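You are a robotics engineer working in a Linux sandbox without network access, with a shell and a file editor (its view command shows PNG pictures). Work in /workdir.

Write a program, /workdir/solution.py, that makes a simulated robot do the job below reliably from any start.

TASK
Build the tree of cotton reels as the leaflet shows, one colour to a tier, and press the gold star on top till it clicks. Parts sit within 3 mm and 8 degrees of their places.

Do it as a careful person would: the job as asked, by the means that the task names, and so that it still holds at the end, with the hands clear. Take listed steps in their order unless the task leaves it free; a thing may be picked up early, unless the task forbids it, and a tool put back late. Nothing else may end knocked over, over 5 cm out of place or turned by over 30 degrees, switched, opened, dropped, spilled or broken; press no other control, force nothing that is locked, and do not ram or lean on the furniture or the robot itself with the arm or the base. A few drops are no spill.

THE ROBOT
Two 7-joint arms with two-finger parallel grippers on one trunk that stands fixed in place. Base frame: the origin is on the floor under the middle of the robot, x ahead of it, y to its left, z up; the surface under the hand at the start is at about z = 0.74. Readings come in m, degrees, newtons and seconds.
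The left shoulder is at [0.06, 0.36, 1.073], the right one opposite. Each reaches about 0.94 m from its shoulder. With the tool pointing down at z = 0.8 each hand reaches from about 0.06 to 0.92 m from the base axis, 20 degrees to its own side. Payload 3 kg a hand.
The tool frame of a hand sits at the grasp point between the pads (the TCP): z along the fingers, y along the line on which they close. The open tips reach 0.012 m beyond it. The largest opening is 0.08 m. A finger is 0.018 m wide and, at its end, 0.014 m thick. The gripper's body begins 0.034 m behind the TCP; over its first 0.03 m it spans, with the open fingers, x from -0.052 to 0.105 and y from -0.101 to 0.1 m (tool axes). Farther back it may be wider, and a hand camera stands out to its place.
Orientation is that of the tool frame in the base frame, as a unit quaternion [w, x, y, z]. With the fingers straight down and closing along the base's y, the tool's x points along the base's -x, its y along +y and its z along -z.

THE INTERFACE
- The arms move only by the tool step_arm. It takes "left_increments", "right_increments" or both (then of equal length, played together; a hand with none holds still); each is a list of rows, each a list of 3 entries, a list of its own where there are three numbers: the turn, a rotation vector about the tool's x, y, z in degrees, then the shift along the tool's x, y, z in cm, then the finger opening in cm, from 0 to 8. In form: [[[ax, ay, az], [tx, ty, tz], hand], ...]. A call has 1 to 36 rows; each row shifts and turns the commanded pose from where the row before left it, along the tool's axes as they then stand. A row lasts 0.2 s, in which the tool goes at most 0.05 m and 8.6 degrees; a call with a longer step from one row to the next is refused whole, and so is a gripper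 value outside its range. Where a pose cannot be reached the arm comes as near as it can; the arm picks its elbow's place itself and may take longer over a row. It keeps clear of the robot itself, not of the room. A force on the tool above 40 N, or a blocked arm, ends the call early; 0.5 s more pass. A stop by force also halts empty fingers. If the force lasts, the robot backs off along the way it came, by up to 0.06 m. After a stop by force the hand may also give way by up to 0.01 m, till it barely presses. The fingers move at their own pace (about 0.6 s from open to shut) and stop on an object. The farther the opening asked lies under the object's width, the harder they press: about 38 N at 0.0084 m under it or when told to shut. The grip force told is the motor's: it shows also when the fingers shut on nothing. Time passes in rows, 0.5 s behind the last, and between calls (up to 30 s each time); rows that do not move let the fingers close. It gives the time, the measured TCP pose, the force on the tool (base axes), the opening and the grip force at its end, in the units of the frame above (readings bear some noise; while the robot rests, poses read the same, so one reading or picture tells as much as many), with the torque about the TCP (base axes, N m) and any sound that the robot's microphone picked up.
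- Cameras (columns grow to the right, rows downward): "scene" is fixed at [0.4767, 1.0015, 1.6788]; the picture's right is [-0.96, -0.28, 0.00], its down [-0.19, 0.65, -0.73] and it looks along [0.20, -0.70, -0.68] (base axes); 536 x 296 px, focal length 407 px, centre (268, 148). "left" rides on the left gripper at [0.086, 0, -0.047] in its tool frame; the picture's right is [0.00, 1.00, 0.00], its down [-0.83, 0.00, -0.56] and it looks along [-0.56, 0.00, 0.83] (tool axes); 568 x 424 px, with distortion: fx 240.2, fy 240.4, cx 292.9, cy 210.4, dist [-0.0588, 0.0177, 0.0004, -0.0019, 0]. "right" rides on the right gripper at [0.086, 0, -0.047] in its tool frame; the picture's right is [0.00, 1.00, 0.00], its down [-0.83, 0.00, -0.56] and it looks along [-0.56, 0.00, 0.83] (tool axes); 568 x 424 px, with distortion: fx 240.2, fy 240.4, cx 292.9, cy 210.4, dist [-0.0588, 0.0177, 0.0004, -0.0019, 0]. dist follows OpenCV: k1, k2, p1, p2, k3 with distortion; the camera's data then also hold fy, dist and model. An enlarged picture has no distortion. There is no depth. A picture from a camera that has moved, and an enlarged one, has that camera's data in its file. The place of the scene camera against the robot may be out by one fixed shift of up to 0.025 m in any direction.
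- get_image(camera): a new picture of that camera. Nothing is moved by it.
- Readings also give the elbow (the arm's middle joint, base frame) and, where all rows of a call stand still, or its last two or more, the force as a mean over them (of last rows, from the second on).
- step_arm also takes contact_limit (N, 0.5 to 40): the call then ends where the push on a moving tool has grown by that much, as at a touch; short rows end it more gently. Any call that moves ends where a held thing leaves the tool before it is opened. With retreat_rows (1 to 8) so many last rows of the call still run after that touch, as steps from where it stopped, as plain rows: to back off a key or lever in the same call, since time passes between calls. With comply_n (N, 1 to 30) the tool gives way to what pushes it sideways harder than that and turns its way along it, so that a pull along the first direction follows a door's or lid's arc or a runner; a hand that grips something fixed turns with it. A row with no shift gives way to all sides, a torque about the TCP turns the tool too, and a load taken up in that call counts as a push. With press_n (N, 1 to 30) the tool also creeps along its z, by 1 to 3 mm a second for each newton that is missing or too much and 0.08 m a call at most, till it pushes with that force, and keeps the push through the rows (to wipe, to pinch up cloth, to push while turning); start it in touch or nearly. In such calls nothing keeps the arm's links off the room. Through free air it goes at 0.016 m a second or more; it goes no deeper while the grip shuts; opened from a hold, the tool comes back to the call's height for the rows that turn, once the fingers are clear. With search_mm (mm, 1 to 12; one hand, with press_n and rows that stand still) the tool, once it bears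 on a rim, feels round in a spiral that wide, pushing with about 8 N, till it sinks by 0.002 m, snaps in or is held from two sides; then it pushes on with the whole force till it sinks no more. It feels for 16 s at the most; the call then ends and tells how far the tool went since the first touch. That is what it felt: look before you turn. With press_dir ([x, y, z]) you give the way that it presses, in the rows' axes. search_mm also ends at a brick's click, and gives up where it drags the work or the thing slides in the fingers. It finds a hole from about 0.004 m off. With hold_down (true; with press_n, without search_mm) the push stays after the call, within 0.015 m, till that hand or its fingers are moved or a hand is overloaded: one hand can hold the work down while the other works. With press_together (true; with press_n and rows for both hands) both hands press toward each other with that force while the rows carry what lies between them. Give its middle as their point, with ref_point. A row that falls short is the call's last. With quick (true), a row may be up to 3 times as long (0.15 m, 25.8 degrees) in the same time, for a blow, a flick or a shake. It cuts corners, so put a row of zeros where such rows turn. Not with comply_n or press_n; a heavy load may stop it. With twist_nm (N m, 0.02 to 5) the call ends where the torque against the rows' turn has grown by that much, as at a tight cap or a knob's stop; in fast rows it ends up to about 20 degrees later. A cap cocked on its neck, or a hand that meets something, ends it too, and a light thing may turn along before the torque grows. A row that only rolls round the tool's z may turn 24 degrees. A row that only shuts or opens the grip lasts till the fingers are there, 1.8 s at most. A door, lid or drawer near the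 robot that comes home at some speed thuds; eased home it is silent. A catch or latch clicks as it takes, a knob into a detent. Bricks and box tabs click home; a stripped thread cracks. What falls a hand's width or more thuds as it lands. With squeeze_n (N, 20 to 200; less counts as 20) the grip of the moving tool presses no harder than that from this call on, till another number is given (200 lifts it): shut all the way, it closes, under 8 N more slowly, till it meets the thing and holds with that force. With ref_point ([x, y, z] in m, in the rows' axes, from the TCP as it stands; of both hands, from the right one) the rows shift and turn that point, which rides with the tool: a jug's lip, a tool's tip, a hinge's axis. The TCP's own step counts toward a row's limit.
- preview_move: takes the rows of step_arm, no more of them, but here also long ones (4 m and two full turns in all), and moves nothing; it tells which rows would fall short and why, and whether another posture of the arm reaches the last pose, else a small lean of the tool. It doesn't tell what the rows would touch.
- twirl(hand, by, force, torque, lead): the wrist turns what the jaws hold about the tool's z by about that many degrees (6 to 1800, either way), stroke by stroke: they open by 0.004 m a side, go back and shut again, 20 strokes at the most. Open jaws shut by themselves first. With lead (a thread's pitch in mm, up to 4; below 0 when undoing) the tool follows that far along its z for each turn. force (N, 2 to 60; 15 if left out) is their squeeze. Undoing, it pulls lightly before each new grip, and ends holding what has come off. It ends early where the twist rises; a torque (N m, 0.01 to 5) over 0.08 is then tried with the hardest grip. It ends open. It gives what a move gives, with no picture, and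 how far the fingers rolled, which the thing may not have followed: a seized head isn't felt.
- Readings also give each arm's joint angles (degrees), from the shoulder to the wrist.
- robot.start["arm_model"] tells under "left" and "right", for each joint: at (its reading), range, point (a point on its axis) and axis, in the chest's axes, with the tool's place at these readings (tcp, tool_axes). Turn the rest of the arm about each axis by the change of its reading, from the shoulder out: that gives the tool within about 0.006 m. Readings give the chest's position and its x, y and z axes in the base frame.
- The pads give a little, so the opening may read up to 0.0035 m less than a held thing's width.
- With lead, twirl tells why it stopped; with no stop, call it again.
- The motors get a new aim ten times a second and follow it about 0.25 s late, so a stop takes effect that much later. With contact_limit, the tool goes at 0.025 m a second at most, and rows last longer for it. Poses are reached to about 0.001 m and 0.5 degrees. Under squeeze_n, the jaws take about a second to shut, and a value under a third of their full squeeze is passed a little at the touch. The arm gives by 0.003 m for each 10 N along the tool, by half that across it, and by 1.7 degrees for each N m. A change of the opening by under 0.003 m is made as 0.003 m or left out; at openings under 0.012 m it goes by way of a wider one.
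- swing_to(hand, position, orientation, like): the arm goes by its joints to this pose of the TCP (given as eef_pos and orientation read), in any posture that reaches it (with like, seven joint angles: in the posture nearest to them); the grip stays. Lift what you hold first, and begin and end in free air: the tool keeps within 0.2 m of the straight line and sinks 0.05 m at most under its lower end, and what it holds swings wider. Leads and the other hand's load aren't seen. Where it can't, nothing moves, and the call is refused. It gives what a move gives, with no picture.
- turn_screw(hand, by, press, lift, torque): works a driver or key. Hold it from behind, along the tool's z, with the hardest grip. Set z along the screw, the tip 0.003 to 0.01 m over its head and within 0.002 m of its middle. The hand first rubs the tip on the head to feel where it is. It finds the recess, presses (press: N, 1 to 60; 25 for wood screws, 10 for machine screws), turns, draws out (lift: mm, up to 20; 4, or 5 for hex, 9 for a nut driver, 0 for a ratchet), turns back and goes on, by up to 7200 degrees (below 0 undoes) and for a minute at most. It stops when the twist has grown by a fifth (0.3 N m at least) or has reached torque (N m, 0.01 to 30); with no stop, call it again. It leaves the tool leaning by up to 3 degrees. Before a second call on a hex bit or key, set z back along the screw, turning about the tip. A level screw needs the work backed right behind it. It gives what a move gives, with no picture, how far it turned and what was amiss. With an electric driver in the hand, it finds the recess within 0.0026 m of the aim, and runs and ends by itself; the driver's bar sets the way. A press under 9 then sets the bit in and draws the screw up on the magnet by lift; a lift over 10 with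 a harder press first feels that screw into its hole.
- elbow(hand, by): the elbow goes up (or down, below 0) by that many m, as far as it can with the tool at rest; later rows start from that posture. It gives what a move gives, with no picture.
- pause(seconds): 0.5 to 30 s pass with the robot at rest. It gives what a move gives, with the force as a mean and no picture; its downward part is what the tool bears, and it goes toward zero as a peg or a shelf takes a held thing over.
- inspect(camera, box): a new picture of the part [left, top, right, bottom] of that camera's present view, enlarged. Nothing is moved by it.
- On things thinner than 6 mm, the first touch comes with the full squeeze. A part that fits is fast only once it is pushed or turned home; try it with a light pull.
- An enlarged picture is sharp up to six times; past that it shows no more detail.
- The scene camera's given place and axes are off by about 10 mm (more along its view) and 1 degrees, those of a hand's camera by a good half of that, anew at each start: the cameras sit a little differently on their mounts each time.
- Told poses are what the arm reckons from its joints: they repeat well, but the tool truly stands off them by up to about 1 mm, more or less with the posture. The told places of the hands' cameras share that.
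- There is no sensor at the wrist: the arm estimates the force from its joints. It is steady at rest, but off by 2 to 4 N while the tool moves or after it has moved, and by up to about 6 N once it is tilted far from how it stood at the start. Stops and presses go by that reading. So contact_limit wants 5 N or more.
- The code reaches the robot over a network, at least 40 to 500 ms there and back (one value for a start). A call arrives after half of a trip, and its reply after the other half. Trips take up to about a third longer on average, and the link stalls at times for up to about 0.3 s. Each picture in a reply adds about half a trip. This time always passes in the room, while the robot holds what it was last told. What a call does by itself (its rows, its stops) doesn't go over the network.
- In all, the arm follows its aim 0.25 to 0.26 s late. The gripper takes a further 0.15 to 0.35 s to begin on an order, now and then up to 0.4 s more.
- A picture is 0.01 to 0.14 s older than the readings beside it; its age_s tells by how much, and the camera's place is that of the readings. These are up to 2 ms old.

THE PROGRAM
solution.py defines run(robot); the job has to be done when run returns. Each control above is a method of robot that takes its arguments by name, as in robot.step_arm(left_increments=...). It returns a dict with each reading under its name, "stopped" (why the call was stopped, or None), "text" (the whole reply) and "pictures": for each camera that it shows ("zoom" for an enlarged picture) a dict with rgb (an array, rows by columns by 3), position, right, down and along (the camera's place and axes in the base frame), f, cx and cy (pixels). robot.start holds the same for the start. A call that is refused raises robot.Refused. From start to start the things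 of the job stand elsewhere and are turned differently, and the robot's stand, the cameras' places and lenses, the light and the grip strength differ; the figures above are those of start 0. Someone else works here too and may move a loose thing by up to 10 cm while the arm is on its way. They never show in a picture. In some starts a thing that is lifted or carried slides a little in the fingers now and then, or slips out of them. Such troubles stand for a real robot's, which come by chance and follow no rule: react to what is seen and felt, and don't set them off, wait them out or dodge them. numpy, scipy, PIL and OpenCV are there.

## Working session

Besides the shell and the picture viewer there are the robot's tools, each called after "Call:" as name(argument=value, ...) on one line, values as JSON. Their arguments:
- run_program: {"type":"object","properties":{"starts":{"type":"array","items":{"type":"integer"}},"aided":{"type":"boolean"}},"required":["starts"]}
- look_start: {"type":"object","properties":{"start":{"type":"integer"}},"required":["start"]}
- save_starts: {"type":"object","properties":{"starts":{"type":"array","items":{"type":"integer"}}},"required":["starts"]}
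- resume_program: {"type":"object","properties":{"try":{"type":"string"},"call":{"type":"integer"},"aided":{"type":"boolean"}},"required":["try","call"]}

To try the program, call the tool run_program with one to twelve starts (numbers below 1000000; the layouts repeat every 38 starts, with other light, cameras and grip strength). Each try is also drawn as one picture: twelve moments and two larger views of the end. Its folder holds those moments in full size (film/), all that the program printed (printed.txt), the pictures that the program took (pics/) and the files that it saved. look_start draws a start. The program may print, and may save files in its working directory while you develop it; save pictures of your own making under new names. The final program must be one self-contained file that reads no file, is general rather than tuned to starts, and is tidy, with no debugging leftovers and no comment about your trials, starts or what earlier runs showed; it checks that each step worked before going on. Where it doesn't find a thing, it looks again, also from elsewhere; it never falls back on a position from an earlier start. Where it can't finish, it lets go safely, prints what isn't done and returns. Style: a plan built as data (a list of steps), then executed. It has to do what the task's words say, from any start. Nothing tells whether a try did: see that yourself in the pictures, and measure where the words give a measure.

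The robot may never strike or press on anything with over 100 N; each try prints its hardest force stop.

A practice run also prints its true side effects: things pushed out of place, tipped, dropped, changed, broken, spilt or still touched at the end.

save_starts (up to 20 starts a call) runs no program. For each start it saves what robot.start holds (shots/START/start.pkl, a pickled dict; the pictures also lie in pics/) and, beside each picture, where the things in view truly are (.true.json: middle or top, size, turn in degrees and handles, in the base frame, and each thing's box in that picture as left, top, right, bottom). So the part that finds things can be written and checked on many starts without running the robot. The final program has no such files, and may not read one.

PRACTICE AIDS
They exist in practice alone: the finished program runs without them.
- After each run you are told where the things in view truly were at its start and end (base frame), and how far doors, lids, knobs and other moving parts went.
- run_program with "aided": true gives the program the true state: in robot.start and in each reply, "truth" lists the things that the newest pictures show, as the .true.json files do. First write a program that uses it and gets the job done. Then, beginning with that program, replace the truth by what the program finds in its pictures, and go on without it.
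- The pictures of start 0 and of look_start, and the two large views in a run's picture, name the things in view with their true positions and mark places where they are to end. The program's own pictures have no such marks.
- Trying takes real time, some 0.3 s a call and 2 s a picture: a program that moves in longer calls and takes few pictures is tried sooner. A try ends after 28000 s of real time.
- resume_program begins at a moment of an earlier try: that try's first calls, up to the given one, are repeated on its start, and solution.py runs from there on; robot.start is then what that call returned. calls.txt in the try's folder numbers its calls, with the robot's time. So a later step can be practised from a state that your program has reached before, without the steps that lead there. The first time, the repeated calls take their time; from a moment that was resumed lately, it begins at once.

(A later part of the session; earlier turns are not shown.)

View /workdir/v/red68.png

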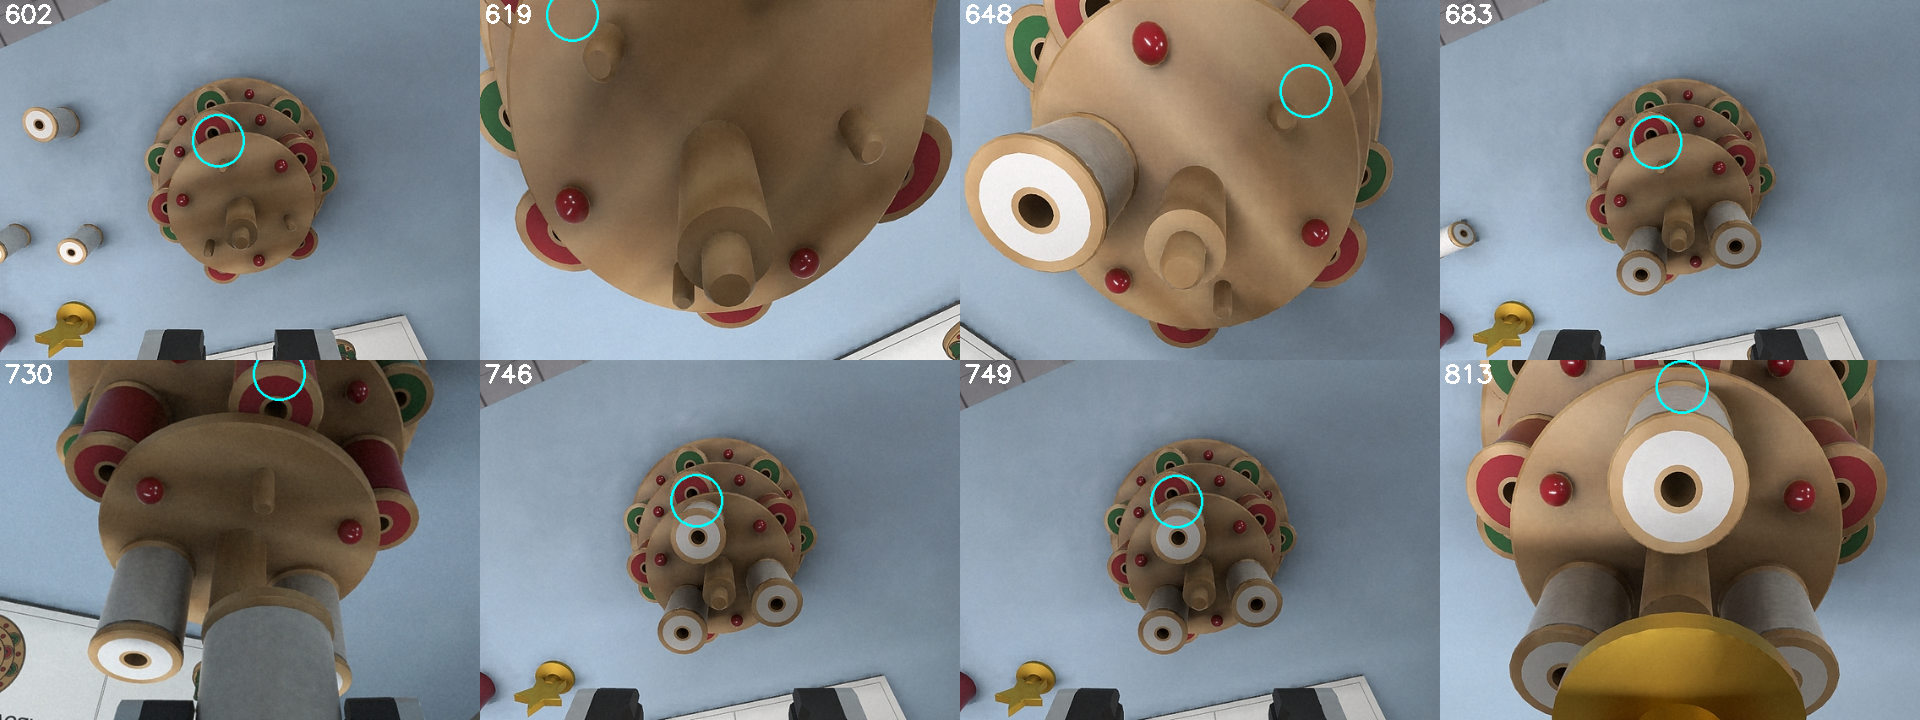

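Call:
run_program(starts=[74,75,76,77,78,79,80,81,82,83,84,85])

```text
start 74: the program ran to its end; ended at 1017 s after 653 calls; force stops 0; side effects: none; picture: runs/024_start74/film.png
truly, at the start (base frame, m): tree base middle [0.747, 0.12, 0.779], turned -90.0 degrees; green cotton reel middle [0.615, 0.41, 0.762], turned -61.0 degrees; green cotton reel middle [0.603, 0.346, 0.762], turned -21.0 degrees; green cotton reel middle [0.595, 0.199, 0.762], turned -4.0 degrees; green cotton reel middle [0.679, 0.395, 0.762], turned 69.0 degrees; green cotton reel middle [0.604, 0.288, 0.762], turned 120.0 degrees; green cotton reel middle [0.705, 0.284, 0.762], turned 113.0 degrees; green cotton reel middle [0.736, 0.413, 0.762], turned 155.0 degrees; large round tier middle [0.859, 0.324, 0.772], turned -72.0 degrees; red cotton reel middle [0.614, -0.176, 0.762], turned -109.0 degrees; red cotton reel middle [0.612, -0.106, 0.762], turned -80.0 degrees; red cotton reel middle [0.614, -0.032, 0.762], turned -26.0 degrees; red cotton reel middle [0.689, -0.201, 0.762], turned -4.0 degrees; red cotton reel middle [0.679, -0.124, 0.762], turned 6.0 degrees; small round tier middle [0.865, -0.035, 0.772], turned -70.0 degrees; white cotton reel middle [0.75, -0.043, 0.762], turned 127.0 degrees
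truly, at the end (base frame, m): tree base middle [0.746, 0.12, 0.779], turned -90.0 degrees; green cotton reel middle [0.67, 0.121, 0.784], turned -107.0 degrees; green cotton reel middle [0.763, 0.195, 0.784], turned -67.0 degrees; green cotton reel middle [0.814, 0.087, 0.784], turned -5.0 degrees; green cotton reel middle [0.699, 0.18, 0.784], turned 54.0 degrees; green cotton reel middle [0.762, 0.047, 0.784], turned 148.0 degrees; green cotton reel middle [0.814, 0.153, 0.784], turned 113.0 degrees; green cotton reel middle [0.699, 0.061, 0.784], turned 142.0 degrees; large round tier middle [0.746, 0.121, 0.839], turned -90.0 degrees; red cotton reel middle [0.728, 0.067, 0.837], turned -33.0 degrees; red cotton reel middle [0.729, 0.174, 0.837], turned -66.0 degrees; red cotton reel middle [0.791, 0.153, 0.837], turned -28.0 degrees; red cotton reel middle [0.69, 0.12, 0.837], turned 26.0 degrees; red cotton reel middle [0.791, 0.088, 0.837], turned 5.0 degrees; small round tier middle [0.746, 0.121, 0.891], turned -89.0 degrees; white cotton reel middle [0.764, 0.09, 0.889], turned 129.0 degrees
Done: find the base
Done: find the parts
Done: put green reel 1 on the base
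Done: put green reel 2 on the base
Done: put green reel 3 on the base
Done: put green reel 4 on the base
Done: put green reel 5 on the base
Done: put green reel 6 on the base
Done: put green reel 7 on the base
Done: see that the base has all its reels
Done: put the large tier on the post of the base
Done: line the large tier up with the base
Done: put red reel 1 on the large tier
Done: put red reel 2 on the large tier
Done: put red reel 3 on the large tier
Done: put red reel 4 on the large tier
Done: put red reel 5 on the large tier
Done: see that the large tier has all its reels
Done: put the small tier on the post of the large tier
Done: line the small tier up with the base
Done: put white reel 1 on the small tier
Done: put white reel 2 on the small tier
Done: put white reel 3 on the small tier
Done: see that the small tier has all its reels
Done: put the star on the post of the small tier
Done: press the star till it clicks
Done: take the hands clear

start 75: the program ran to its end; ended at 1068 s after 661 calls; force stops 0; side effects: none; picture: runs/024_start75/film.png
truly, at the start (base frame, m): tree base middle [0.747, 0.12, 0.779], turned -90.0 degrees; green cotton reel middle [0.606, 0.405, 0.762], turned -64.0 degrees; green cotton reel middle [0.596, 0.332, 0.762], turned -28.0 degrees; green cotton reel middle [0.618, 0.269, 0.762], turned 11.0 degrees; green cotton reel middle [0.676, 0.406, 0.762], turned 68.0 degrees; green cotton reel middle [0.691, 0.341, 0.762], turned 128.0 degrees; green cotton reel middle [0.726, 0.274, 0.762], turned 112.0 degrees; green cotton reel middle [0.745, 0.398, 0.762], turned 169.0 degrees; large round tier middle [0.849, 0.321, 0.772], turned -80.0 degrees; red cotton reel middle [0.591, -0.16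, 0.762], turned -125.0 degrees; red cotton reel middle [0.626, -0.087, 0.762], turned -88.0 degrees; red cotton reel middle [0.594, 0.039, 0.762], turned -52.0 degrees; red cotton reel middle [0.677, -0.193, 0.762], turned -5.0 degrees; red cotton reel middle [0.606, -0.023, 0.762], turned 51.0 degrees; small round tier middle [0.887, -0.038, 0.772], turned -82.0 degrees; white cotton reel middle [0.702, -0.096, 0.762], turned 81.0 degrees
truly, at the end (base frame, m): tree base middle [0.745, 0.121, 0.779], turned -91.0 degrees; green cotton reel middle [0.668, 0.122, 0.784], turned -138.0 degrees; green cotton reel middle [0.697, 0.181, 0.784], turned 4.0 degrees; green cotton reel middle [0.812, 0.088, 0.784], turned -5.0 degrees; green cotton reel middle [0.697, 0.063, 0.784], turned 53.0 degrees; green cotton reel middle [0.761, 0.047, 0.784], turned 66.0 degrees; green cotton reel middle [0.813, 0.154, 0.784], turned 112.0 degrees; green cotton reel middle [0.762, 0.195, 0.784], turned 154.0 degrees; large round tier middle [0.745, 0.122, 0.839], turned -91.0 degrees; red cotton reel middle [0.688, 0.123, 0.837], turned -83.0 degrees; red cotton reel middle [0.728, 0.175, 0.837], turned -94.0 degrees; red cotton reel middle [0.791, 0.153, 0.837], turned 35.0 degrees; red cotton reel middle [0.726, 0.069, 0.837], turned 7.0 degrees; red cotton reel middle [0.789, 0.088, 0.837], turned 77.0 degrees; small round tier middle [0.745, 0.122, 0.891], turned -91.0 degrees; white cotton reel middle [0.763, 0.153, 0.889], turned 22.0 degrees
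Done: find the base
Done: find the parts
Done: put green reel 1 on the base
Done: put green reel 2 on the base
Done: put green reel 3 on the base
Done: put green reel 4 on the base
Done: put green reel 5 on the base
Done: put green reel 6 on the base
Done: put green reel 7 on the base
Done: see that the base has all its reels
Done: put the large tier on the post of the base
Done: line the large tier up with the base
Done: put red reel 1 on the large tier
Done: put red reel 2 on the large tier
Done: put red reel 3 on the large tier
Done: put red reel 4 on the large tier
Done: put red reel 5 on the large tier
Done: see that the large tier has all its reels
Done: put the small tier on the post of the large tier
Done: line the small tier up with the base
Done: put white reel 1 on the small tier
Done: put white reel 2 on the small tier
Done: put white reel 3 on the small tier
Done: see that the small tier has all its reels
Done: put the star on the post of the small tier
Done: press the star till it clicks
Done: take the hands clear

start 76: the program ran to its end; ended at 1024 s after 629 calls; force stops 0; side effects: none; picture: runs/024_start76/film.png
truly, at the start (base frame, m): tree base middle [0.747, 0.12, 0.779], turned -90.0 degrees; green cotton reel middle [0.596, 0.406, 0.762], turned -48.0 degrees; green cotton reel middle [0.599, 0.329, 0.762], turned -31.0 degrees; green cotton reel middle [0.598, 0.182, 0.762], turned 24.0 degrees; green cotton reel middle [0.672, 0.399, 0.762], turned 56.0 degrees; green cotton reel middle [0.679, 0.333, 0.762], turned 87.0 degrees; green cotton reel middle [0.599, 0.254, 0.762], turned 155.0 degrees; green cotton reel middle [0.734, 0.387, 0.762], turned 168.0 degrees; large round tier middle [0.869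, 0.325, 0.772], turned -67.0 degrees; red cotton reel middle [0.625, -0.202, 0.762], turned -94.0 degrees; red cotton reel middle [0.604, -0.118, 0.762], turned -91.0 degrees; red cotton reel middle [0.599, 0.052, 0.762], turned -26.0 degrees; red cotton reel middle [0.657, -0.153, 0.762], turned -2.0 degrees; red cotton reel middle [0.598, -0.02, 0.762], turned 53.0 degrees; small round tier middle [0.878, -0.033, 0.772], turned -76.0 degrees; white cotton reel middle [0.773, -0.083, 0.762], turned 122.0 degrees
truly, at the end (base frame, m): tree base middle [0.745, 0.121, 0.779], turned -90.0 degrees; green cotton reel middle [0.669, 0.121, 0.784], turned -121.0 degrees; green cotton reel middle [0.697, 0.181, 0.784], turned -16.0 degrees; green cotton reel middle [0.813, 0.155, 0.784], turned 55.0 degrees; green cotton reel middle [0.697, 0.062, 0.784], turned 41.0 degrees; green cotton reel middle [0.761, 0.048, 0.784], turned 27.0 degrees; green cotton reel middle [0.813, 0.089, 0.784], turned 155.0 degrees; green cotton reel middle [0.761, 0.196, 0.784], turned 152.0 degrees; large round tier middle [0.744, 0.121, 0.839], turned -89.0 degrees; red cotton reel middle [0.688, 0.12, 0.837], turned -48.0 degrees; red cotton reel middle [0.726, 0.175, 0.837], turned -93.0 degrees; red cotton reel middle [0.789, 0.155, 0.837], turned -72.0 degrees; red cotton reel middle [0.728, 0.067, 0.837], turned -3.0 degrees; red cotton reel middle [0.79, 0.09, 0.837], turned 37.0 degrees; small round tier middle [0.744, 0.121, 0.891], turned -90.0 degrees; white cotton reel middle [0.763, 0.153, 0.889], turned 62.0 degrees
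Done: find the base
Done: find the parts
Done: put green reel 1 on the base
Done: put green reel 2 on the base
Done: put green reel 3 on the base
Done: put green reel 4 on the base
Done: put green reel 5 on the base
Done: put green reel 6 on the base
Done: put green reel 7 on the base
Done: see that the base has all its reels
Done: put the large tier on the post of the base
Done: line the large tier up with the base
Done: put red reel 1 on the large tier
Done: put red reel 2 on the large tier
Trouble: the red reel is no longer where it was
Done: put red reel 3 on the large tier
Done: put red reel 4 on the large tier
Done: put red reel 5 on the large tier
Done: see that the large tier has all its reels
Done: put the small tier on the post of the large tier
Done: line the small tier up with the base
Done: put white reel 1 on the small tier
Done: put white reel 2 on the small tier
Done: put white reel 3 on the small tier
Done: see that the small tier has all its reels
Done: put the star on the post of the small tier
Done: press the star till it clicks
Done: take the hands clear

start 77: the program ran to its end; ended at 1038 s after 690 calls; force stops 0; side effects: none; picture: runs/024_start77/film.png
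truly, at the start (base frame, m): tree base middle [0.747, 0.12, 0.779], turned -90.0 degrees; green cotton reel middle [0.62, 0.392, 0.762], turned -39.0 degrees; green cotton reel middle [0.62, 0.334, 0.762], turned -20.0 degrees; green cotton reel middle [0.597, 0.2, 0.762], turned 36.0 degrees; green cotton reel middle [0.681, 0.398, 0.762], turned 58.0 degrees; green cotton reel middle [0.616, 0.268, 0.762], turned 77.0 degrees; green cotton reel middle [0.697, 0.286, 0.762], turned 141.0 degrees; green cotton reel middle [0.741, 0.381, 0.762], turned 162.0 degrees; large round tier middle [0.849, 0.316, 0.772], turned -75.0 degrees; red cotton reel middle [0.626, -0.168, 0.762], turned -115.0 degrees; red cotton reel middle [0.589, -0.097, 0.762], turned -72.0 degrees; red cotton reel middle [0.602, 0.046, 0.762], turned -70.0 degrees; red cotton reel middle [0.69, -0.186, 0.762], turned -2.0 degrees; red cotton reel middle [0.743, -0.028, 0.762], turned 35.0 degrees; small round tier middle [0.865, -0.035, 0.772], turned -70.0 degrees; white cotton reel middle [0.738, -0.1, 0.762], turned 81.0 degrees
truly, at the end (base frame, m): tree base middle [0.746, 0.121, 0.779], turned -90.0 degrees; green cotton reel middle [0.67, 0.122, 0.784], turned -114.0 degrees; green cotton reel middle [0.698, 0.181, 0.784], turned 10.0 degrees; green cotton reel middle [0.814, 0.088, 0.784], turned 51.0 degrees; green cotton reel middle [0.698, 0.062, 0.784], turned 45.0 degrees; green cotton reel middle [0.762, 0.047, 0.784], turned 105.0 degrees; green cotton reel middle [0.814, 0.153, 0.784], turned 140.0 degrees; green cotton reel middle [0.762, 0.195, 0.784], turned 147.0 degrees; large round tier middle [0.745, 0.121, 0.839], turned -91.0 degrees; red cotton reel middle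 [0.69, 0.122, 0.837], turned -84.0 degrees; red cotton reel middle [0.729, 0.175, 0.837], turned -73.0 degrees; red cotton reel middle [0.79, 0.088, 0.837], turned -117.0 degrees; red cotton reel middle [0.728, 0.068, 0.837], turned 13.0 degrees; red cotton reel middle [0.791, 0.153, 0.837], turned 81.0 degrees; small round tier middle [0.746, 0.121, 0.891], turned -89.0 degrees; white cotton reel middle [0.762, 0.153, 0.889], turned 5.0 degrees
Done: find the base
Done: find the parts
Done: put green reel 1 on the base
Done: put green reel 2 on the base
Done: put green reel 3 on the base
Done: put green reel 4 on the base
Done: put green reel 5 on the base
Done: put green reel 6 on the base
Done: put green reel 7 on the base
Done: see that the base has all its reels
Done: put the large tier on the post of the base
Done: line the large tier up with the base
Done: put red reel 1 on the large tier
Done: put red reel 2 on the large tier
Done: put red reel 3 on the large tier
Done: put red reel 4 on the large tier
Done: put red reel 5 on the large tier
Done: see that the large tier has all its reels
Done: put the small tier on the post of the large tier
Done: line the small tier up with the base
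Done: put white reel 1 on the small tier
Done: put white reel 2 on the small tier
Done: put white reel 3 on the small tier
Done: see that the small tier has all its reels
Done: put the star on the post of the small tier
Done: press the star till it clicks
Done: take the hands clear

start 78: the program ran to its end; ended at 992 s after 659 calls; force stops 0; side effects: none; picture: runs/024_start78/film.png
truly, at the start (base frame, m): tree base middle [0.747, 0.12, 0.779], turned -90.0 degrees; green cotton reel middle [0.615, 0.409, 0.762], turned -62.0 degrees; green cotton reel middle [0.606, 0.347, 0.762], turned -25.0 degrees; green cotton reel middle [0.603, 0.152, 0.762], turned -15.0 degrees; green cotton reel middle [0.678, 0.414, 0.762], turned 70.0 degrees; green cotton reel middle [0.618, 0.26, 0.762], turned 110.0 degrees; green cotton reel middle [0.7, 0.294, 0.762], turned 126.0 degrees; green cotton reel middle [0.736, 0.394, 0.762], turned 165.0 degrees; large round tier middle [0.855, 0.318, 0.772], turned -73.0 degrees; red cotton reel middle [0.608, -0.179, 0.762], turned -119.0 degrees; red cotton reel middle [0.621, -0.113, 0.762], turned -75.0 degrees; red cotton reel middle [0.598, -0.045, 0.762], turned -55.0 degrees; red cotton reel middle [0.662, -0.198, 0.762], turned -2.0 degrees; red cotton reel middle [0.744, -0.026, 0.762], turned 16.0 degrees; small round tier middle [0.865, -0.035, 0.772], turned -70.0 degrees; white cotton reel middle [0.746, -0.087, 0.762], turned 86.0 degrees
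truly, at the end (base frame, m): tree base middle [0.745, 0.121, 0.779], turned -90.0 degrees; green cotton reel middle [0.669, 0.121, 0.784], turned -137.0 degrees; green cotton reel middle [0.697, 0.18, 0.784], turned -71.0 degrees; green cotton reel middle [0.813, 0.088, 0.784], turned -28.0 degrees; green cotton reel middle [0.697, 0.061, 0.784], turned 56.0 degrees; green cotton reel middle [0.761, 0.047, 0.784], turned 109.0 degrees; green cotton reel middle [0.813, 0.154, 0.784], turned 125.0 degrees; green cotton reel middle [0.761, 0.194, 0.784], turned 149.0 degrees; large round tier middle [0.745, 0.121, 0.839], turned -89.0 degrees; red cotton reel middle [0.689, 0.12, 0.837], turned -75.0 degrees; red cotton reel middle [0.726, 0.173, 0.837], turned -48.0 degrees; red cotton reel middle [0.79, 0.089, 0.837], turned -55.0 degrees; red cotton reel middle [0.728, 0.066, 0.837], turned 12.0 degrees; red cotton reel middle [0.789, 0.154, 0.837], turned 19.0 degrees; small round tier middle [0.745, 0.121, 0.891], turned -90.0 degrees; white cotton reel middle [0.762, 0.152, 0.889], turned 26.0 degrees
Done: find the base
Done: find the parts
Done: put green reel 1 on the base
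Done: put green reel 2 on the base
Done: put green reel 3 on the base
Done: put green reel 4 on the base
Done: put green reel 5 on the base
Done: put green reel 6 on the base
Done: put green reel 7 on the base
Done: see that the base has all its reels
Done: put the large tier on the post of the base
Done: line the large tier up with the base
Done: put red reel 1 on the large tier
Done: put red reel 2 on the large tier
Done: put red reel 3 on the large tier
Done: put red reel 4 on the large tier
Done: put red reel 5 on the large tier
Done: see that the large tier has all its reels
Done: put the small tier on the post of the large tier
Done: line the small tier up with the base
Done: put white reel 1 on the small tier
Done: put white reel 2 on the small tier
Done: put white reel 3 on the small tier
Done: see that the small tier has all its reels
Done: put the star on the post of the small tier
Done: press the star till it clicks
Done: take the hands clear

start 79: the program ran to its end; ended at 1132 s after 751 calls; force stops 0; side effects: none; picture: runs/024_start79/film.png
truly, at the start (base frame, m): tree base middle [0.747, 0.12, 0.779], turned -90.0 degrees; green cotton reel middle [0.595, 0.398, 0.762], turned -48.0 degrees; green cotton reel middle [0.619, 0.34, 0.762], turned 13.0 degrees; green cotton reel middle [0.609, 0.247, 0.762], turned 18.0 degrees; green cotton reel middle [0.669, 0.414, 0.762], turned 48.0 degrees; green cotton reel middle [0.72, 0.34, 0.762], turned 99.0 degrees; green cotton reel middle [0.717, 0.279, 0.762], turned 145.0 degrees; green cotton reel middle [0.726, 0.411, 0.762], turned 178.0 degrees; large round tier middle [0.854, 0.33, 0.772], turned -73.0 degrees; red cotton reel middle [0.596, -0.176, 0.762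], turned -135.0 degrees; red cotton reel middle [0.738, -0.017, 0.762], turned -98.0 degrees; red cotton reel middle [0.596, 0.011, 0.762], turned -51.0 degrees; red cotton reel middle [0.662, -0.198, 0.762], turned 6.0 degrees; red cotton reel middle [0.657, -0.138, 0.762], turned 32.0 degrees; small round tier middle [0.865, -0.035, 0.772], turned -70.0 degrees; white cotton reel middle [0.672, -0.084, 0.762], turned 90.0 degrees
truly, at the end (base frame, m): tree base middle [0.745, 0.121, 0.779], turned -90.0 degrees; green cotton reel middle [0.697, 0.181, 0.784], turned -62.0 degrees; green cotton reel middle [0.761, 0.195, 0.784], turned 12.0 degrees; green cotton reel middle [0.813, 0.089, 0.784], turned 18.0 degrees; green cotton reel middle [0.669, 0.122, 0.784], turned 5.0 degrees; green cotton reel middle [0.761, 0.047, 0.784], turned 69.0 degrees; green cotton reel middle [0.813, 0.154, 0.784], turned 86.0 degrees; green cotton reel middle [0.697, 0.062, 0.784], turned 162.0 degrees; large round tier middle [0.744, 0.121, 0.839], turned -91.0 degrees; red cotton reel middle [0.689, 0.122, 0.837], turned -91.0 degrees; red cotton reel middle [0.79, 0.154, 0.837], turned -155.0 degrees; red cotton reel middle [0.789, 0.088, 0.837], turned -80.0 degrees; red cotton reel middle [0.726, 0.069, 0.837], turned 19.0 degrees; red cotton reel middle [0.728, 0.175, 0.837], turned 87.0 degrees; small round tier middle [0.745, 0.122, 0.891], turned -91.0 degrees; white cotton reel middle [0.762, 0.152, 0.889], turned 165.0 degrees
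Done: find the base
Done: find the parts
Done: put green reel 1 on the base
Done: put green reel 2 on the base
Done: put green reel 3 on the base
Done: put green reel 4 on the base
Done: put green reel 5 on the base
Done: put green reel 6 on the base
Done: put green reel 7 on the base
Done: see that the base has all its reels
Done: put the large tier on the post of the base
Done: line the large tier up with the base
Trouble: the red reel has slipped out of the fingers
Done: put red reel 1 on the large tier
Done: put red reel 2 on the large tier
Done: put red reel 3 on the large tier
Done: put red reel 4 on the large tier
Done: put red reel 5 on the large tier
Done: see that the large tier has all its reels
Trouble: the small tier is no longer where it was
Done: put the small tier on the post of the large tier
Done: line the small tier up with the base
Done: put white reel 1 on the small tier
Done: put white reel 2 on the small tier
Done: put white reel 3 on the small tier
Done: see that the small tier has all its reels
Done: put the star on the post of the small tier
Done: press the star till it clicks
Done: take the hands clear

start 80: the program ran to its end; ended at 984 s after 690 calls; force stops 0; side effects: none; picture: runs/024_start80/film.png
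truly, at the start (base frame, m): tree base middle [0.747, 0.12, 0.779], turned -90.0 degrees; green cotton reel middle [0.612, 0.411, 0.762], turned -58.0 degrees; green cotton reel middle [0.616, 0.33, 0.762], turned -29.0 degrees; green cotton reel middle [0.587, 0.206, 0.762], turned 22.0 degrees; green cotton reel middle [0.672, 0.416, 0.762], turned 48.0 degrees; green cotton reel middle [0.714, 0.343, 0.762], turned 95.0 degrees; green cotton reel middle [0.715, 0.258, 0.762], turned 144.0 degrees; green cotton reel middle [0.737, 0.406, 0.762], turned 168.0 degrees; large round tier middle [0.839, 0.33, 0.772], turned -81.0 degrees; red cotton reel middle [0.604, -0.183, 0.762], turned -118.0 degrees; red cotton reel middle [0.617, -0.107, 0.762], turned -88.0 degrees; red cotton reel middle [0.611, -0.006, 0.762], turned -70.0 degrees; red cotton reel middle [0.671, -0.184, 0.762], turned -1.0 degrees; red cotton reel middle [0.676, -0.114, 0.762], turned 1.0 degrees; small round tier middle [0.881, -0.035, 0.772], turned -75.0 degrees; white cotton reel middle [0.751, -0.067, 0.762], turned 75.0 degrees
truly, at the end (base frame, m): tree base middle [0.746, 0.12, 0.779], turned -90.0 degrees; green cotton reel middle [0.669, 0.12, 0.784], turned -104.0 degrees; green cotton reel middle [0.762, 0.194, 0.784], turned -30.0 degrees; green cotton reel middle [0.814, 0.088, 0.784], turned 22.0 degrees; green cotton reel middle [0.698, 0.06, 0.784], turned 49.0 degrees; green cotton reel middle [0.763, 0.046, 0.784], turned 65.0 degrees; green cotton reel middle [0.813, 0.153, 0.784], turned -141.0 degrees; green cotton reel middle [0.698, 0.179, 0.784], turned 153.0 degrees; large round tier middle [0.745, 0.12, 0.839], turned -91.0 degrees; red cotton reel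 middle [0.689, 0.12, 0.837], turned -77.0 degrees; red cotton reel middle [0.728, 0.174, 0.837], turned -61.0 degrees; red cotton reel middle [0.791, 0.152, 0.837], turned -88.0 degrees; red cotton reel middle [0.727, 0.067, 0.837], turned 11.0 degrees; red cotton reel middle [0.79, 0.087, 0.837], turned -4.0 degrees; small round tier middle [0.745, 0.12, 0.891], turned -89.0 degrees; white cotton reel middle [0.763, 0.151, 0.889], turned 16.0 degrees
Done: find the base
Done: find the parts
Done: put green reel 1 on the base
Done: put green reel 2 on the base
Done: put green reel 3 on the base
Done: put green reel 4 on the base
Done: put green reel 5 on the base
Done: put green reel 6 on the base
Done: put green reel 7 on the base
Done: see that the base has all its reels
Done: put the large tier on the post of the base
Done: line the large tier up with the base
Done: put red reel 1 on the large tier
Done: put red reel 2 on the large tier
Done: put red reel 3 on the large tier
Done: put red reel 4 on the large tier
Done: put red reel 5 on the large tier
Done: see that the large tier has all its reels
Done: put the small tier on the post of the large tier
Done: line the small tier up with the base
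Done: put white reel 1 on the small tier
Done: put white reel 2 on the small tier
Done: put white reel 3 on the small tier
Done: see that the small tier has all its reels
Done: put the star on the post of the small tier
Done: press the star till it clicks
Done: take the hands clear

start 81: the program ran to its end; ended at 907 s after 612 calls; force stops 0; side effects: none; picture: runs/024_start81/film.png
truly, at the start (base frame, m): tree base middle [0.747, 0.12, 0.779], turned -90.0 degrees; green cotton reel middle [0.585, 0.414, 0.762], turned -52.0 degrees; green cotton reel middle [0.585, 0.331, 0.762], turned -12.0 degrees; green cotton reel middle [0.587, 0.241, 0.762], turned 19.0 degrees; green cotton reel middle [0.646, 0.409, 0.762], turned 67.0 degrees; green cotton reel middle [0.678, 0.332, 0.762], turned 122.0 degrees; green cotton reel middle [0.683, 0.271, 0.762], turned 131.0 degrees; green cotton reel middle [0.707, 0.391, 0.762], turned -165.0 degrees; large round tier middle [0.866, 0.334, 0.772], turned -65.0 degrees; red cotton reel middle [0.625, -0.199, 0.762], turned -92.0 degrees; red cotton reel middle [0.592, -0.125, 0.762], turned -78.0 degrees; red cotton reel middle [0.609, 0.026, 0.762], turned -46.0 degrees; red cotton reel middle [0.687, -0.198, 0.762], turned 13.0 degrees; red cotton reel middle [0.741, -0.021, 0.762], turned 39.0 degrees; small round tier middle [0.865, -0.035, 0.772], turned -70.0 degrees; white cotton reel middle [0.729, -0.097, 0.762], turned 85.0 degrees
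truly, at the end (base frame, m): tree base middle [0.746, 0.122, 0.779], turned -90.0 degrees; green cotton reel middle [0.67, 0.122, 0.784], turned -96.0 degrees; green cotton reel middle [0.698, 0.181, 0.784], turned -13.0 degrees; green cotton reel middle [0.814, 0.089, 0.784], turned 19.0 degrees; green cotton reel middle [0.698, 0.063, 0.784], turned 52.0 degrees; green cotton reel middle [0.763, 0.048, 0.784], turned 107.0 degrees; green cotton reel middle [0.814, 0.154, 0.784], turned 163.0 degrees; green cotton reel middle [0.762, 0.196, 0.784], turned 180.0 degrees; large round tier middle [0.746, 0.122, 0.839], turned -90.0 degrees; red cotton reel middle [0.69, 0.121, 0.837], turned -105.0 degrees; red cotton reel middle [0.729, 0.175, 0.837], turned -79.0 degrees; red cotton reel middle [0.79, 0.089, 0.837], turned -89.0 degrees; red cotton reel middle [0.729, 0.068, 0.837], turned 56.0 degrees; red cotton reel middle [0.791, 0.154, 0.837], turned 40.0 degrees; small round tier middle [0.746, 0.121, 0.891], turned -89.0 degrees; white cotton reel middle [0.763, 0.153, 0.889], turned 26.0 degrees
Done: find the base
Done: find the parts
Done: put green reel 1 on the base
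Done: put green reel 2 on the base
Done: put green reel 3 on the base
Done: put green reel 4 on the base
Done: put green reel 5 on the base
Done: put green reel 6 on the base
Done: put green reel 7 on the base
Done: see that the base has all its reels
Done: put the large tier on the post of the base
Done: line the large tier up with the base
Done: put red reel 1 on the large tier
Done: put red reel 2 on the large tier
Done: put red reel 3 on the large tier
Done: put red reel 4 on the large tier
Done: put red reel 5 on the large tier
Done: see that the large tier has all its reels
Done: put the small tier on the post of the large tier
Done: line the small tier up with the base
Done: put white reel 1 on the small tier
Done: put white reel 2 on the small tier
Done: put white reel 3 on the small tier
Done: see that the small tier has all its reels
Done: put the star on the post of the small tier
Done: press the star till it clicks
Done: take the hands clear

start 82: the program ran to its end; ended at 1054 s after 707 calls; force stops 0; side effects: none; picture: runs/024_start82/film.png
truly, at the start (base frame, m): tree base middle [0.747, 0.12, 0.779], turned -90.0 degrees; green cotton reel middle [0.594, 0.413, 0.762], turned -64.0 degrees; green cotton reel middle [0.586, 0.339, 0.762], turned -9.0 degrees; green cotton reel middle [0.59, 0.176, 0.762], turned 8.0 degrees; green cotton reel middle [0.661, 0.405, 0.762], turned 51.0 degrees; green cotton reel middle [0.666, 0.326, 0.762], turned 81.0 degrees; green cotton reel middle [0.61, 0.267, 0.762], turned 136.0 degrees; green cotton reel middle [0.738, 0.4, 0.762], turned -169.0 degrees; large round tier middle [0.843, 0.311, 0.772], turned -80.0 degrees; red cotton reel middle [0.6, -0.191, 0.762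], turned -129.0 degrees; red cotton reel middle [0.616, -0.103, 0.762], turned -101.0 degrees; red cotton reel middle [0.594, -0.029, 0.762], turned -34.0 degrees; red cotton reel middle [0.676, -0.174, 0.762], turned -6.0 degrees; red cotton reel middle [0.684, -0.099, 0.762], turned 43.0 degrees; small round tier middle [0.865, -0.035, 0.772], turned -70.0 degrees; white cotton reel middle [0.756, -0.037, 0.762], turned 106.0 degrees
truly, at the end (base frame, m): tree base middle [0.745, 0.12, 0.779], turned -91.0 degrees; green cotton reel middle [0.67, 0.121, 0.784], turned -95.0 degrees; green cotton reel middle [0.698, 0.18, 0.784], turned -55.0 degrees; green cotton reel middle [0.814, 0.152, 0.784], turned 7.0 degrees; green cotton reel middle [0.698, 0.062, 0.784], turned 36.0 degrees; green cotton reel middle [0.761, 0.046, 0.784], turned 52.0 degrees; green cotton reel middle [0.813, 0.087, 0.784], turned 134.0 degrees; green cotton reel middle [0.764, 0.194, 0.784], turned 178.0 degrees; large round tier middle [0.745, 0.12, 0.839], turned -91.0 degrees; red cotton reel middle [0.689, 0.121, 0.837], turned -85.0 degrees; red cotton reel middle [0.728, 0.174, 0.837], turned -100.0 degrees; red cotton reel middle [0.79, 0.152, 0.837], turned -20.0 degrees; red cotton reel middle [0.727, 0.067, 0.837], turned 11.0 degrees; red cotton reel middle [0.79, 0.087, 0.837], turned 42.0 degrees; small round tier middle [0.745, 0.12, 0.891], turned -92.0 degrees; white cotton reel middle [0.764, 0.151, 0.889], turned 64.0 degrees
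Done: find the base
Done: find the parts
Done: put green reel 1 on the base
Done: put green reel 2 on the base
Done: put green reel 3 on the base
Done: put green reel 4 on the base
Done: put green reel 5 on the base
Done: put green reel 6 on the base
Done: put green reel 7 on the base
Done: see that the base has all its reels
Done: put the large tier on the post of the base
Done: line the large tier up with the base
Done: put red reel 1 on the large tier
Done: put red reel 2 on the large tier
Done: put red reel 3 on the large tier
Done: put red reel 4 on the large tier
Done: put red reel 5 on the large tier
Done: see that the large tier has all its reels
Done: put the small tier on the post of the large tier
Done: line the small tier up with the base
Done: put white reel 1 on the small tier
Done: put white reel 2 on the small tier
Done: put white reel 3 on the small tier
Done: see that the small tier has all its reels
Done: put the star on the post of the small tier
Done: press the star till it clicks
Done: take the hands clear

start 83: the program ran to its end; ended at 1007 s after 724 calls; force stops 0; side effects: none; picture: runs/024_start83/film.png
truly, at the start (base frame, m): tree base middle [0.747, 0.12, 0.779], turned -90.0 degrees; green cotton reel middle [0.614, 0.39, 0.762], turned -59.0 degrees; green cotton reel middle [0.602, 0.331, 0.762], turned -13.0 degrees; green cotton reel middle [0.59, 0.216, 0.762], turned 10.0 degrees; green cotton reel middle [0.681, 0.398, 0.762], turned 58.0 degrees; green cotton reel middle [0.715, 0.337, 0.762], turned 125.0 degrees; green cotton reel middle [0.675, 0.254, 0.762], turned 106.0 degrees; green cotton reel middle [0.744, 0.42, 0.762], turned 163.0 degrees; large round tier middle [0.866,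 0.319, 0.772], turned -73.0 degrees; red cotton reel middle [0.596, -0.181, 0.762], turned -144.0 degrees; red cotton reel middle [0.595, -0.113, 0.762], turned -47.0 degrees; red cotton reel middle [0.606, 0.086, 0.762], turned -7.0 degrees; red cotton reel middle [0.596, -0.038, 0.762], turned -2.0 degrees; red cotton reel middle [0.671, -0.117, 0.762], turned 32.0 degrees; small round tier middle [0.857, -0.036, 0.772], turned -70.0 degrees; white cotton reel middle [0.73, -0.064, 0.762], turned 94.0 degrees
truly, at the end (base frame, m): tree base middle [0.745, 0.121, 0.779], turned -90.0 degrees; green cotton reel middle [0.697, 0.062, 0.784], turned -75.0 degrees; green cotton reel middle [0.763, 0.195, 0.784], turned -57.0 degrees; green cotton reel middle [0.813, 0.088, 0.784], turned 8.0 degrees; green cotton reel middle [0.698, 0.181, 0.784], turned 43.0 degrees; green cotton reel middle [0.761, 0.047, 0.784], turned 124.0 degrees; green cotton reel middle [0.814, 0.154, 0.784], turned 104.0 degrees; green cotton reel middle [0.669, 0.121, 0.784], turned 179.0 degrees; large round tier middle [0.745, 0.121, 0.839], turned -91.0 degrees; red cotton reel middle [0.689, 0.122, 0.837], turned 59.0 degrees; red cotton reel middle [0.727, 0.068, 0.837], turned 27.0 degrees; red cotton reel middle [0.791, 0.153, 0.837], turned -38.0 degrees; red cotton reel middle [0.79, 0.088, 0.837], turned -6.0 degrees; red cotton reel middle [0.729, 0.175, 0.837], turned 31.0 degrees; small round tier middle [0.745, 0.121, 0.891], turned -89.0 degrees; white cotton reel middle [0.763, 0.091, 0.889], turned 96.0 degrees
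Done: find the base
Done: find the parts
Done: put green reel 1 on the base
Done: put green reel 2 on the base
Done: put green reel 3 on the base
Done: put green reel 4 on the base
Done: put green reel 5 on the base
Done: put green reel 6 on the base
Done: put green reel 7 on the base
Done: see that the base has all its reels
Done: put the large tier on the post of the base
Done: line the large tier up with the base
Done: put red reel 1 on the large tier
Done: put red reel 2 on the large tier
Done: put red reel 3 on the large tier
Done: put red reel 4 on the large tier
Trouble: the red reel has slipped out of the fingers
Done: put red reel 5 on the large tier
Done: see that the large tier has all its reels
Trouble: the small tier has slipped out of the fingers
Done: put the small tier on the post of the large tier
Done: line the small tier up with the base
Done: put white reel 1 on the small tier
Done: put white reel 2 on the small tier
Done: put white reel 3 on the small tier
Done: see that the small tier has all its reels
Done: put the star on the post of the small tier
Done: press the star till it clicks
Done: take the hands clear

start 84: the program ran to its end; ended at 1248 s after 757 calls; force stops 0; side effects: none; picture: runs/024_start84/film.png
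truly, at the start (base frame, m): tree base middle [0.747, 0.12, 0.779], turned -90.0 degrees; green cotton reel middle [0.605, 0.394, 0.762], turned -41.0 degrees; green cotton reel middle [0.596, 0.33, 0.762], turned -19.0 degrees; green cotton reel middle [0.604, 0.215, 0.762], turned 33.0 degrees; green cotton reel middle [0.674, 0.406, 0.762], turned 58.0 degrees; green cotton reel middle [0.698, 0.344, 0.762], turned 78.0 degrees; green cotton reel middle [0.693, 0.259, 0.762], turned 129.0 degrees; green cotton reel middle [0.731, 0.407, 0.762], turned 176.0 degrees; large round tier middle [0.846, 0.329, 0.772], turned -74.0 degrees; red cotton reel middle [0.612, -0.163, 0.762], turned -153.0 degrees; red cotton reel middle [0.596, -0.107, 0.762], turned -96.0 degrees; red cotton reel middle [0.595, -0.042, 0.762], turned -46.0 degrees; red cotton reel middle [0.673, -0.165, 0.762], turned 3.0 degrees; red cotton reel middle [0.764, -0.039, 0.762], turned 18.0 degrees; small round tier middle [0.88, -0.038, 0.772], turned -75.0 degrees; white cotton reel middle [0.71, -0.093, 0.762], turned 100.0 degrees
truly, at the end (base frame, m): tree base middle [0.696, 0.139, 0.779], turned -91.0 degrees; green cotton reel middle [0.715, 0.212, 0.784], turned -41.0 degrees; green cotton reel middle [0.711, 0.065, 0.784], turned -63.0 degrees; green cotton reel middle [0.65, 0.2, 0.784], turned 49.0 degrees; green cotton reel middle [0.647, 0.081, 0.784], turned 45.0 degrees; green cotton reel middle [0.764, 0.105, 0.784], turned 122.0 degrees; green cotton reel middle [0.765, 0.171, 0.784], turned 130.0 degrees; green cotton reel middle [0.621, 0.141, 0.784], turned 103.0 degrees; large round tier middle [0.696, 0.139, 0.839], turned -92.0 degrees; red cotton reel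 middle [0.64, 0.142, 0.837], turned -109.0 degrees; red cotton reel middle [0.681, 0.193, 0.837], turned -98.0 degrees; red cotton reel middle [0.74, 0.105, 0.837], turned -48.0 degrees; red cotton reel middle [0.677, 0.087, 0.837], turned -161.0 degrees; red cotton reel middle [0.743, 0.171, 0.837], turned 16.0 degrees; small round tier middle [0.696, 0.139, 0.891], turned -92.0 degrees; white cotton reel middle [0.716, 0.17, 0.889], turned 39.0 degrees
Done: find the base
Done: find the parts
Done: put green reel 1 on the base
Done: put green reel 2 on the base
Done: put green reel 3 on the base
Done: put green reel 4 on the base
Done: put green reel 5 on the base
Done: put green reel 6 on the base
Done: put green reel 7 on the base
Done: see that the base has all its reels
Done: put the large tier on the post of the base
Done: line the large tier up with the base
Done: put red reel 1 on the large tier
Done: put red reel 2 on the large tier
Done: put red reel 3 on the large tier
Trouble: the red reel has slipped out of the fingers
Trouble: the red reel has slipped out of the fingers
Done: put red reel 4 on the large tier
Done: put red reel 5 on the large tier
Done: see that the large tier has all its reels
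Done: put the small tier on the post of the large tier
Done: line the small tier up with the base
Done: put white reel 1 on the small tier
Done: put white reel 2 on the small tier
Done: put white reel 3 on the small tier
Done: see that the small tier has all its reels
Done: put the star on the post of the small tier
Done: press the star till it clicks
Done: take the hands clear

start 85: the program ran to its end; ended at 1068 s after 720 calls; force stops 0; side effects: none; picture: runs/024_start85/film.png
truly, at the start (base frame, m): tree base middle [0.747, 0.12, 0.779], turned -90.0 degrees; green cotton reel middle [0.603, 0.418, 0.762], turned -47.0 degrees; green cotton reel middle [0.601, 0.358, 0.762], turned -42.0 degrees; green cotton reel middle [0.593, 0.24, 0.762], turned 24.0 degrees; green cotton reel middle [0.668, 0.396, 0.762], turned 45.0 degrees; green cotton reel middle [0.715, 0.339, 0.762], turned 100.0 degrees; green cotton reel middle [0.719, 0.273, 0.762], turned 155.0 degrees; green cotton reel middle [0.728, 0.405, 0.762], turned -170.0 degrees; large round tier middle [0.853, 0.317, 0.772], turned -72.0 degrees; red cotton reel middle [0.614, -0.191, 0.762], turned -108.0 degrees; red cotton reel middle [0.614, -0.115, 0.762], turned -80.0 degrees; red cotton reel middle [0.606, 0.029, 0.762], turned -73.0 degrees; red cotton reel middle [0.668, -0.176, 0.762], turned 8.0 degrees; red cotton reel middle [0.758, -0.032, 0.762], turned 61.0 degrees; small round tier middle [0.881, -0.036, 0.772], turned -70.0 degrees; white cotton reel middle [0.761, -0.091, 0.762], turned 106.0 degrees
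truly, at the end (base frame, m): tree base middle [0.745, 0.12, 0.779], turned -90.0 degrees; green cotton reel middle [0.669, 0.12, 0.784], turned -76.0 degrees; green cotton reel middle [0.697, 0.179, 0.784], turned -102.0 degrees; green cotton reel middle [0.813, 0.088, 0.784], turned 25.0 degrees; green cotton reel middle [0.698, 0.061, 0.784], turned 30.0 degrees; green cotton reel middle [0.762, 0.047, 0.784], turned 175.0 degrees; green cotton reel middle [0.813, 0.154, 0.784], turned 110.0 degrees; green cotton reel middle [0.761, 0.194, 0.784], turned 175.0 degrees; large round tier middle [0.745, 0.12, 0.839], turned -90.0 degrees; red cotton reel middle [0.689, 0.12, 0.837], turned -62.0 degrees; red cotton reel middle [0.728, 0.174, 0.837], turned -82.0 degrees; red cotton reel middle [0.789, 0.087, 0.837], turned -119.0 degrees; red cotton reel middle [0.727, 0.067, 0.837], turned 22.0 degrees; red cotton reel middle [0.79, 0.152, 0.837], turned 76.0 degrees; small round tier middle [0.745, 0.12, 0.891], turned -88.0 degrees; white cotton reel middle [0.761, 0.152, 0.889], turned 46.0 degrees
Done: find the base
Done: find the parts
Done: put green reel 1 on the base
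Done: put green reel 2 on the base
Done: put green reel 3 on the base
Done: put green reel 4 on the base
Done: put green reel 5 on the base
Done: put green reel 6 on the base
Done: put green reel 7 on the base
Done: see that the base has all its reels
Done: put the large tier on the post of the base
Done: line the large tier up with the base
Done: put red reel 1 on the large tier
Done: put red reel 2 on the large tier
Done: put red reel 3 on the large tier
Done: put red reel 4 on the large tier
Done: put red reel 5 on the large tier
Done: see that the large tier has all its reels
Done: put the small tier on the post of the large tier
Done: line the small tier up with the base
Done: put white reel 1 on the small tier
Done: put white reel 2 on the small tier
Done: put white reel 3 on the small tier
Done: see that the small tier has all its reels
Done: put the star on the post of the small tier
Done: press the star till it clicks
Done: take the hands clear
```

```bash
cd /workdir && grep -nEi "open\(|pickle|truth|imwrite|savez|\.save|time\.sleep|debug|trial|earlier run|start [0-9]|TODO|import " solution.py; echo ---; grep -n "print(" solution.py; echo ---; grep -nE "#" solution.py | head -70
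```

```text
9:from collections import namedtuple
10:from contextlib import suppress
11:from dataclasses import dataclass, field, replace
12:from functools import cache, cached_property
13:from itertools import chain, islice, product
15:import cv2
16:import numpy as np
17:from scipy import ndimage
18:from scipy.optimize import least_squares
19:from scipy.spatial.transform import Rotation
---
1503:                print(f"Trouble: {trouble}")
1842:            print("Not done: " + "; ".join(later.text for later in plan[number:]))
1847:        print(f"Done: {step.text}")
---
28:# ---------------------------------------------------------------------------------------------
29:# Poses
30:# ---------------------------------------------------------------------------------------------
88:# ---------------------------------------------------------------------------------------------
89:# The parts of the kit. A part's frame lies in the middle of its underside, with z up its axis.
90:# ---------------------------------------------------------------------------------------------
153:    grip_heights: tuple = ()   # where the pads may take it, the best first
154:    period: float = 0.0        # the turn after which it looks the same; 0 for a reel
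155:    deck: float = 0.0          # the height of the face on which reels stand
158:    leans: tuple = ()          # at which it may come to rest after a fall
159:    sway: float = 0.0          # the lean from which it rights itself when let go
227:# What the leaflet shows, from the bottom up: each disc, its reels, and what goes on its post.
237:    fallen: bool = False   # it need not be upright, nor on the table
261:# ---------------------------------------------------------------------------------------------
262:# Pictures
263:# ---------------------------------------------------------------------------------------------
324:    gold = (warm + yellow) / 2   # where it mirrors the table, gold looks like wood
450:# ---------------------------------------------------------------------------------------------
451:# Finding parts whose place is not known
452:# ---------------------------------------------------------------------------------------------
454:STANDING = np.array([0.004, 0.004, 0.0007, 0.3, 0.3, 8.0])   # freedom of a part on a level face
455:ROUGHLY = np.array([0.01, 0.01, 0.01, 1.5, 1.5, 8.0])        # the same, before the camera is calibrated
456:TUMBLED = np.array([0.01, 0.01, 0.01, 12.0, 12.0, 12.0])     # of a part that has fallen
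611:# ---------------------------------------------------------------------------------------------
612:# The hands
613:# ---------------------------------------------------------------------------------------------
704:        self.held = None   # the part in the fingers, with its pose in the tool frame
705:        self.grip = 0.0    # how far apart the fingers were when they took it
707:        self.failed = []   # stances that have gone wrong
742:    # What the arm can reach
777:    # Moving
857:    # Looking
888:# ---------------------------------------------------------------------------------------------
889:# Choosing grasps
890:# ---------------------------------------------------------------------------------------------
895:ROOM_COSTS = (np.inf, 4.0, 1.5, 0.4, 0.0)   # by the number of margins that are kept
900:SPARE_REACH = (0.003, 3.0)                  # length and roll, as a part never sits in the fingers quite as planned
1041:    dragged: bool = False   # it is drawn there over the table
1199:# ---------------------------------------------------------------------------------------------
1200:# Keeping track of the table
1201:# ---------------------------------------------------------------------------------------------
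1203:SWEEP = (0.28, 0.08, -0.08, -0.28)   # sideways places at which the table is looked over
1205:LEEWAY = 0.115                       # how far a hand may stick out beyond the places of the parts
1208:BENEFIT_OF_DOUBT = 1.25              # how much better a slid part has to fit than one that is held fast
1210:SLIDES = (*product(np.linspace(0, LONGEST_SLIDE, 7), [0], [0]),                       # drop, roll and pitch
1212:SIGHTS = ((0, 0), (0.04, 0), (0, 0.05), (0, -0.05), (0.08, 0),                        # ahead and aside
1226:        self.tree = []    # the base and all that has been seated, from the bottom up
1228:        self.home = None  # where the base stood at first
1229:        self.stood = []   # places where parts have been seen on the table: all between them is table
1264:    # Getting about
1306:    # The base, and the cameras' true places
1337:    # The tree
1367:    # Loose parts
1444:    # What a hand holds
1479:# ---------------------------------------------------------------------------------------------
1480:# The job
1481:# ---------------------------------------------------------------------------------------------
1514:    # The steps of the plan
1598:    # Choosing
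1643:    # Handling
```

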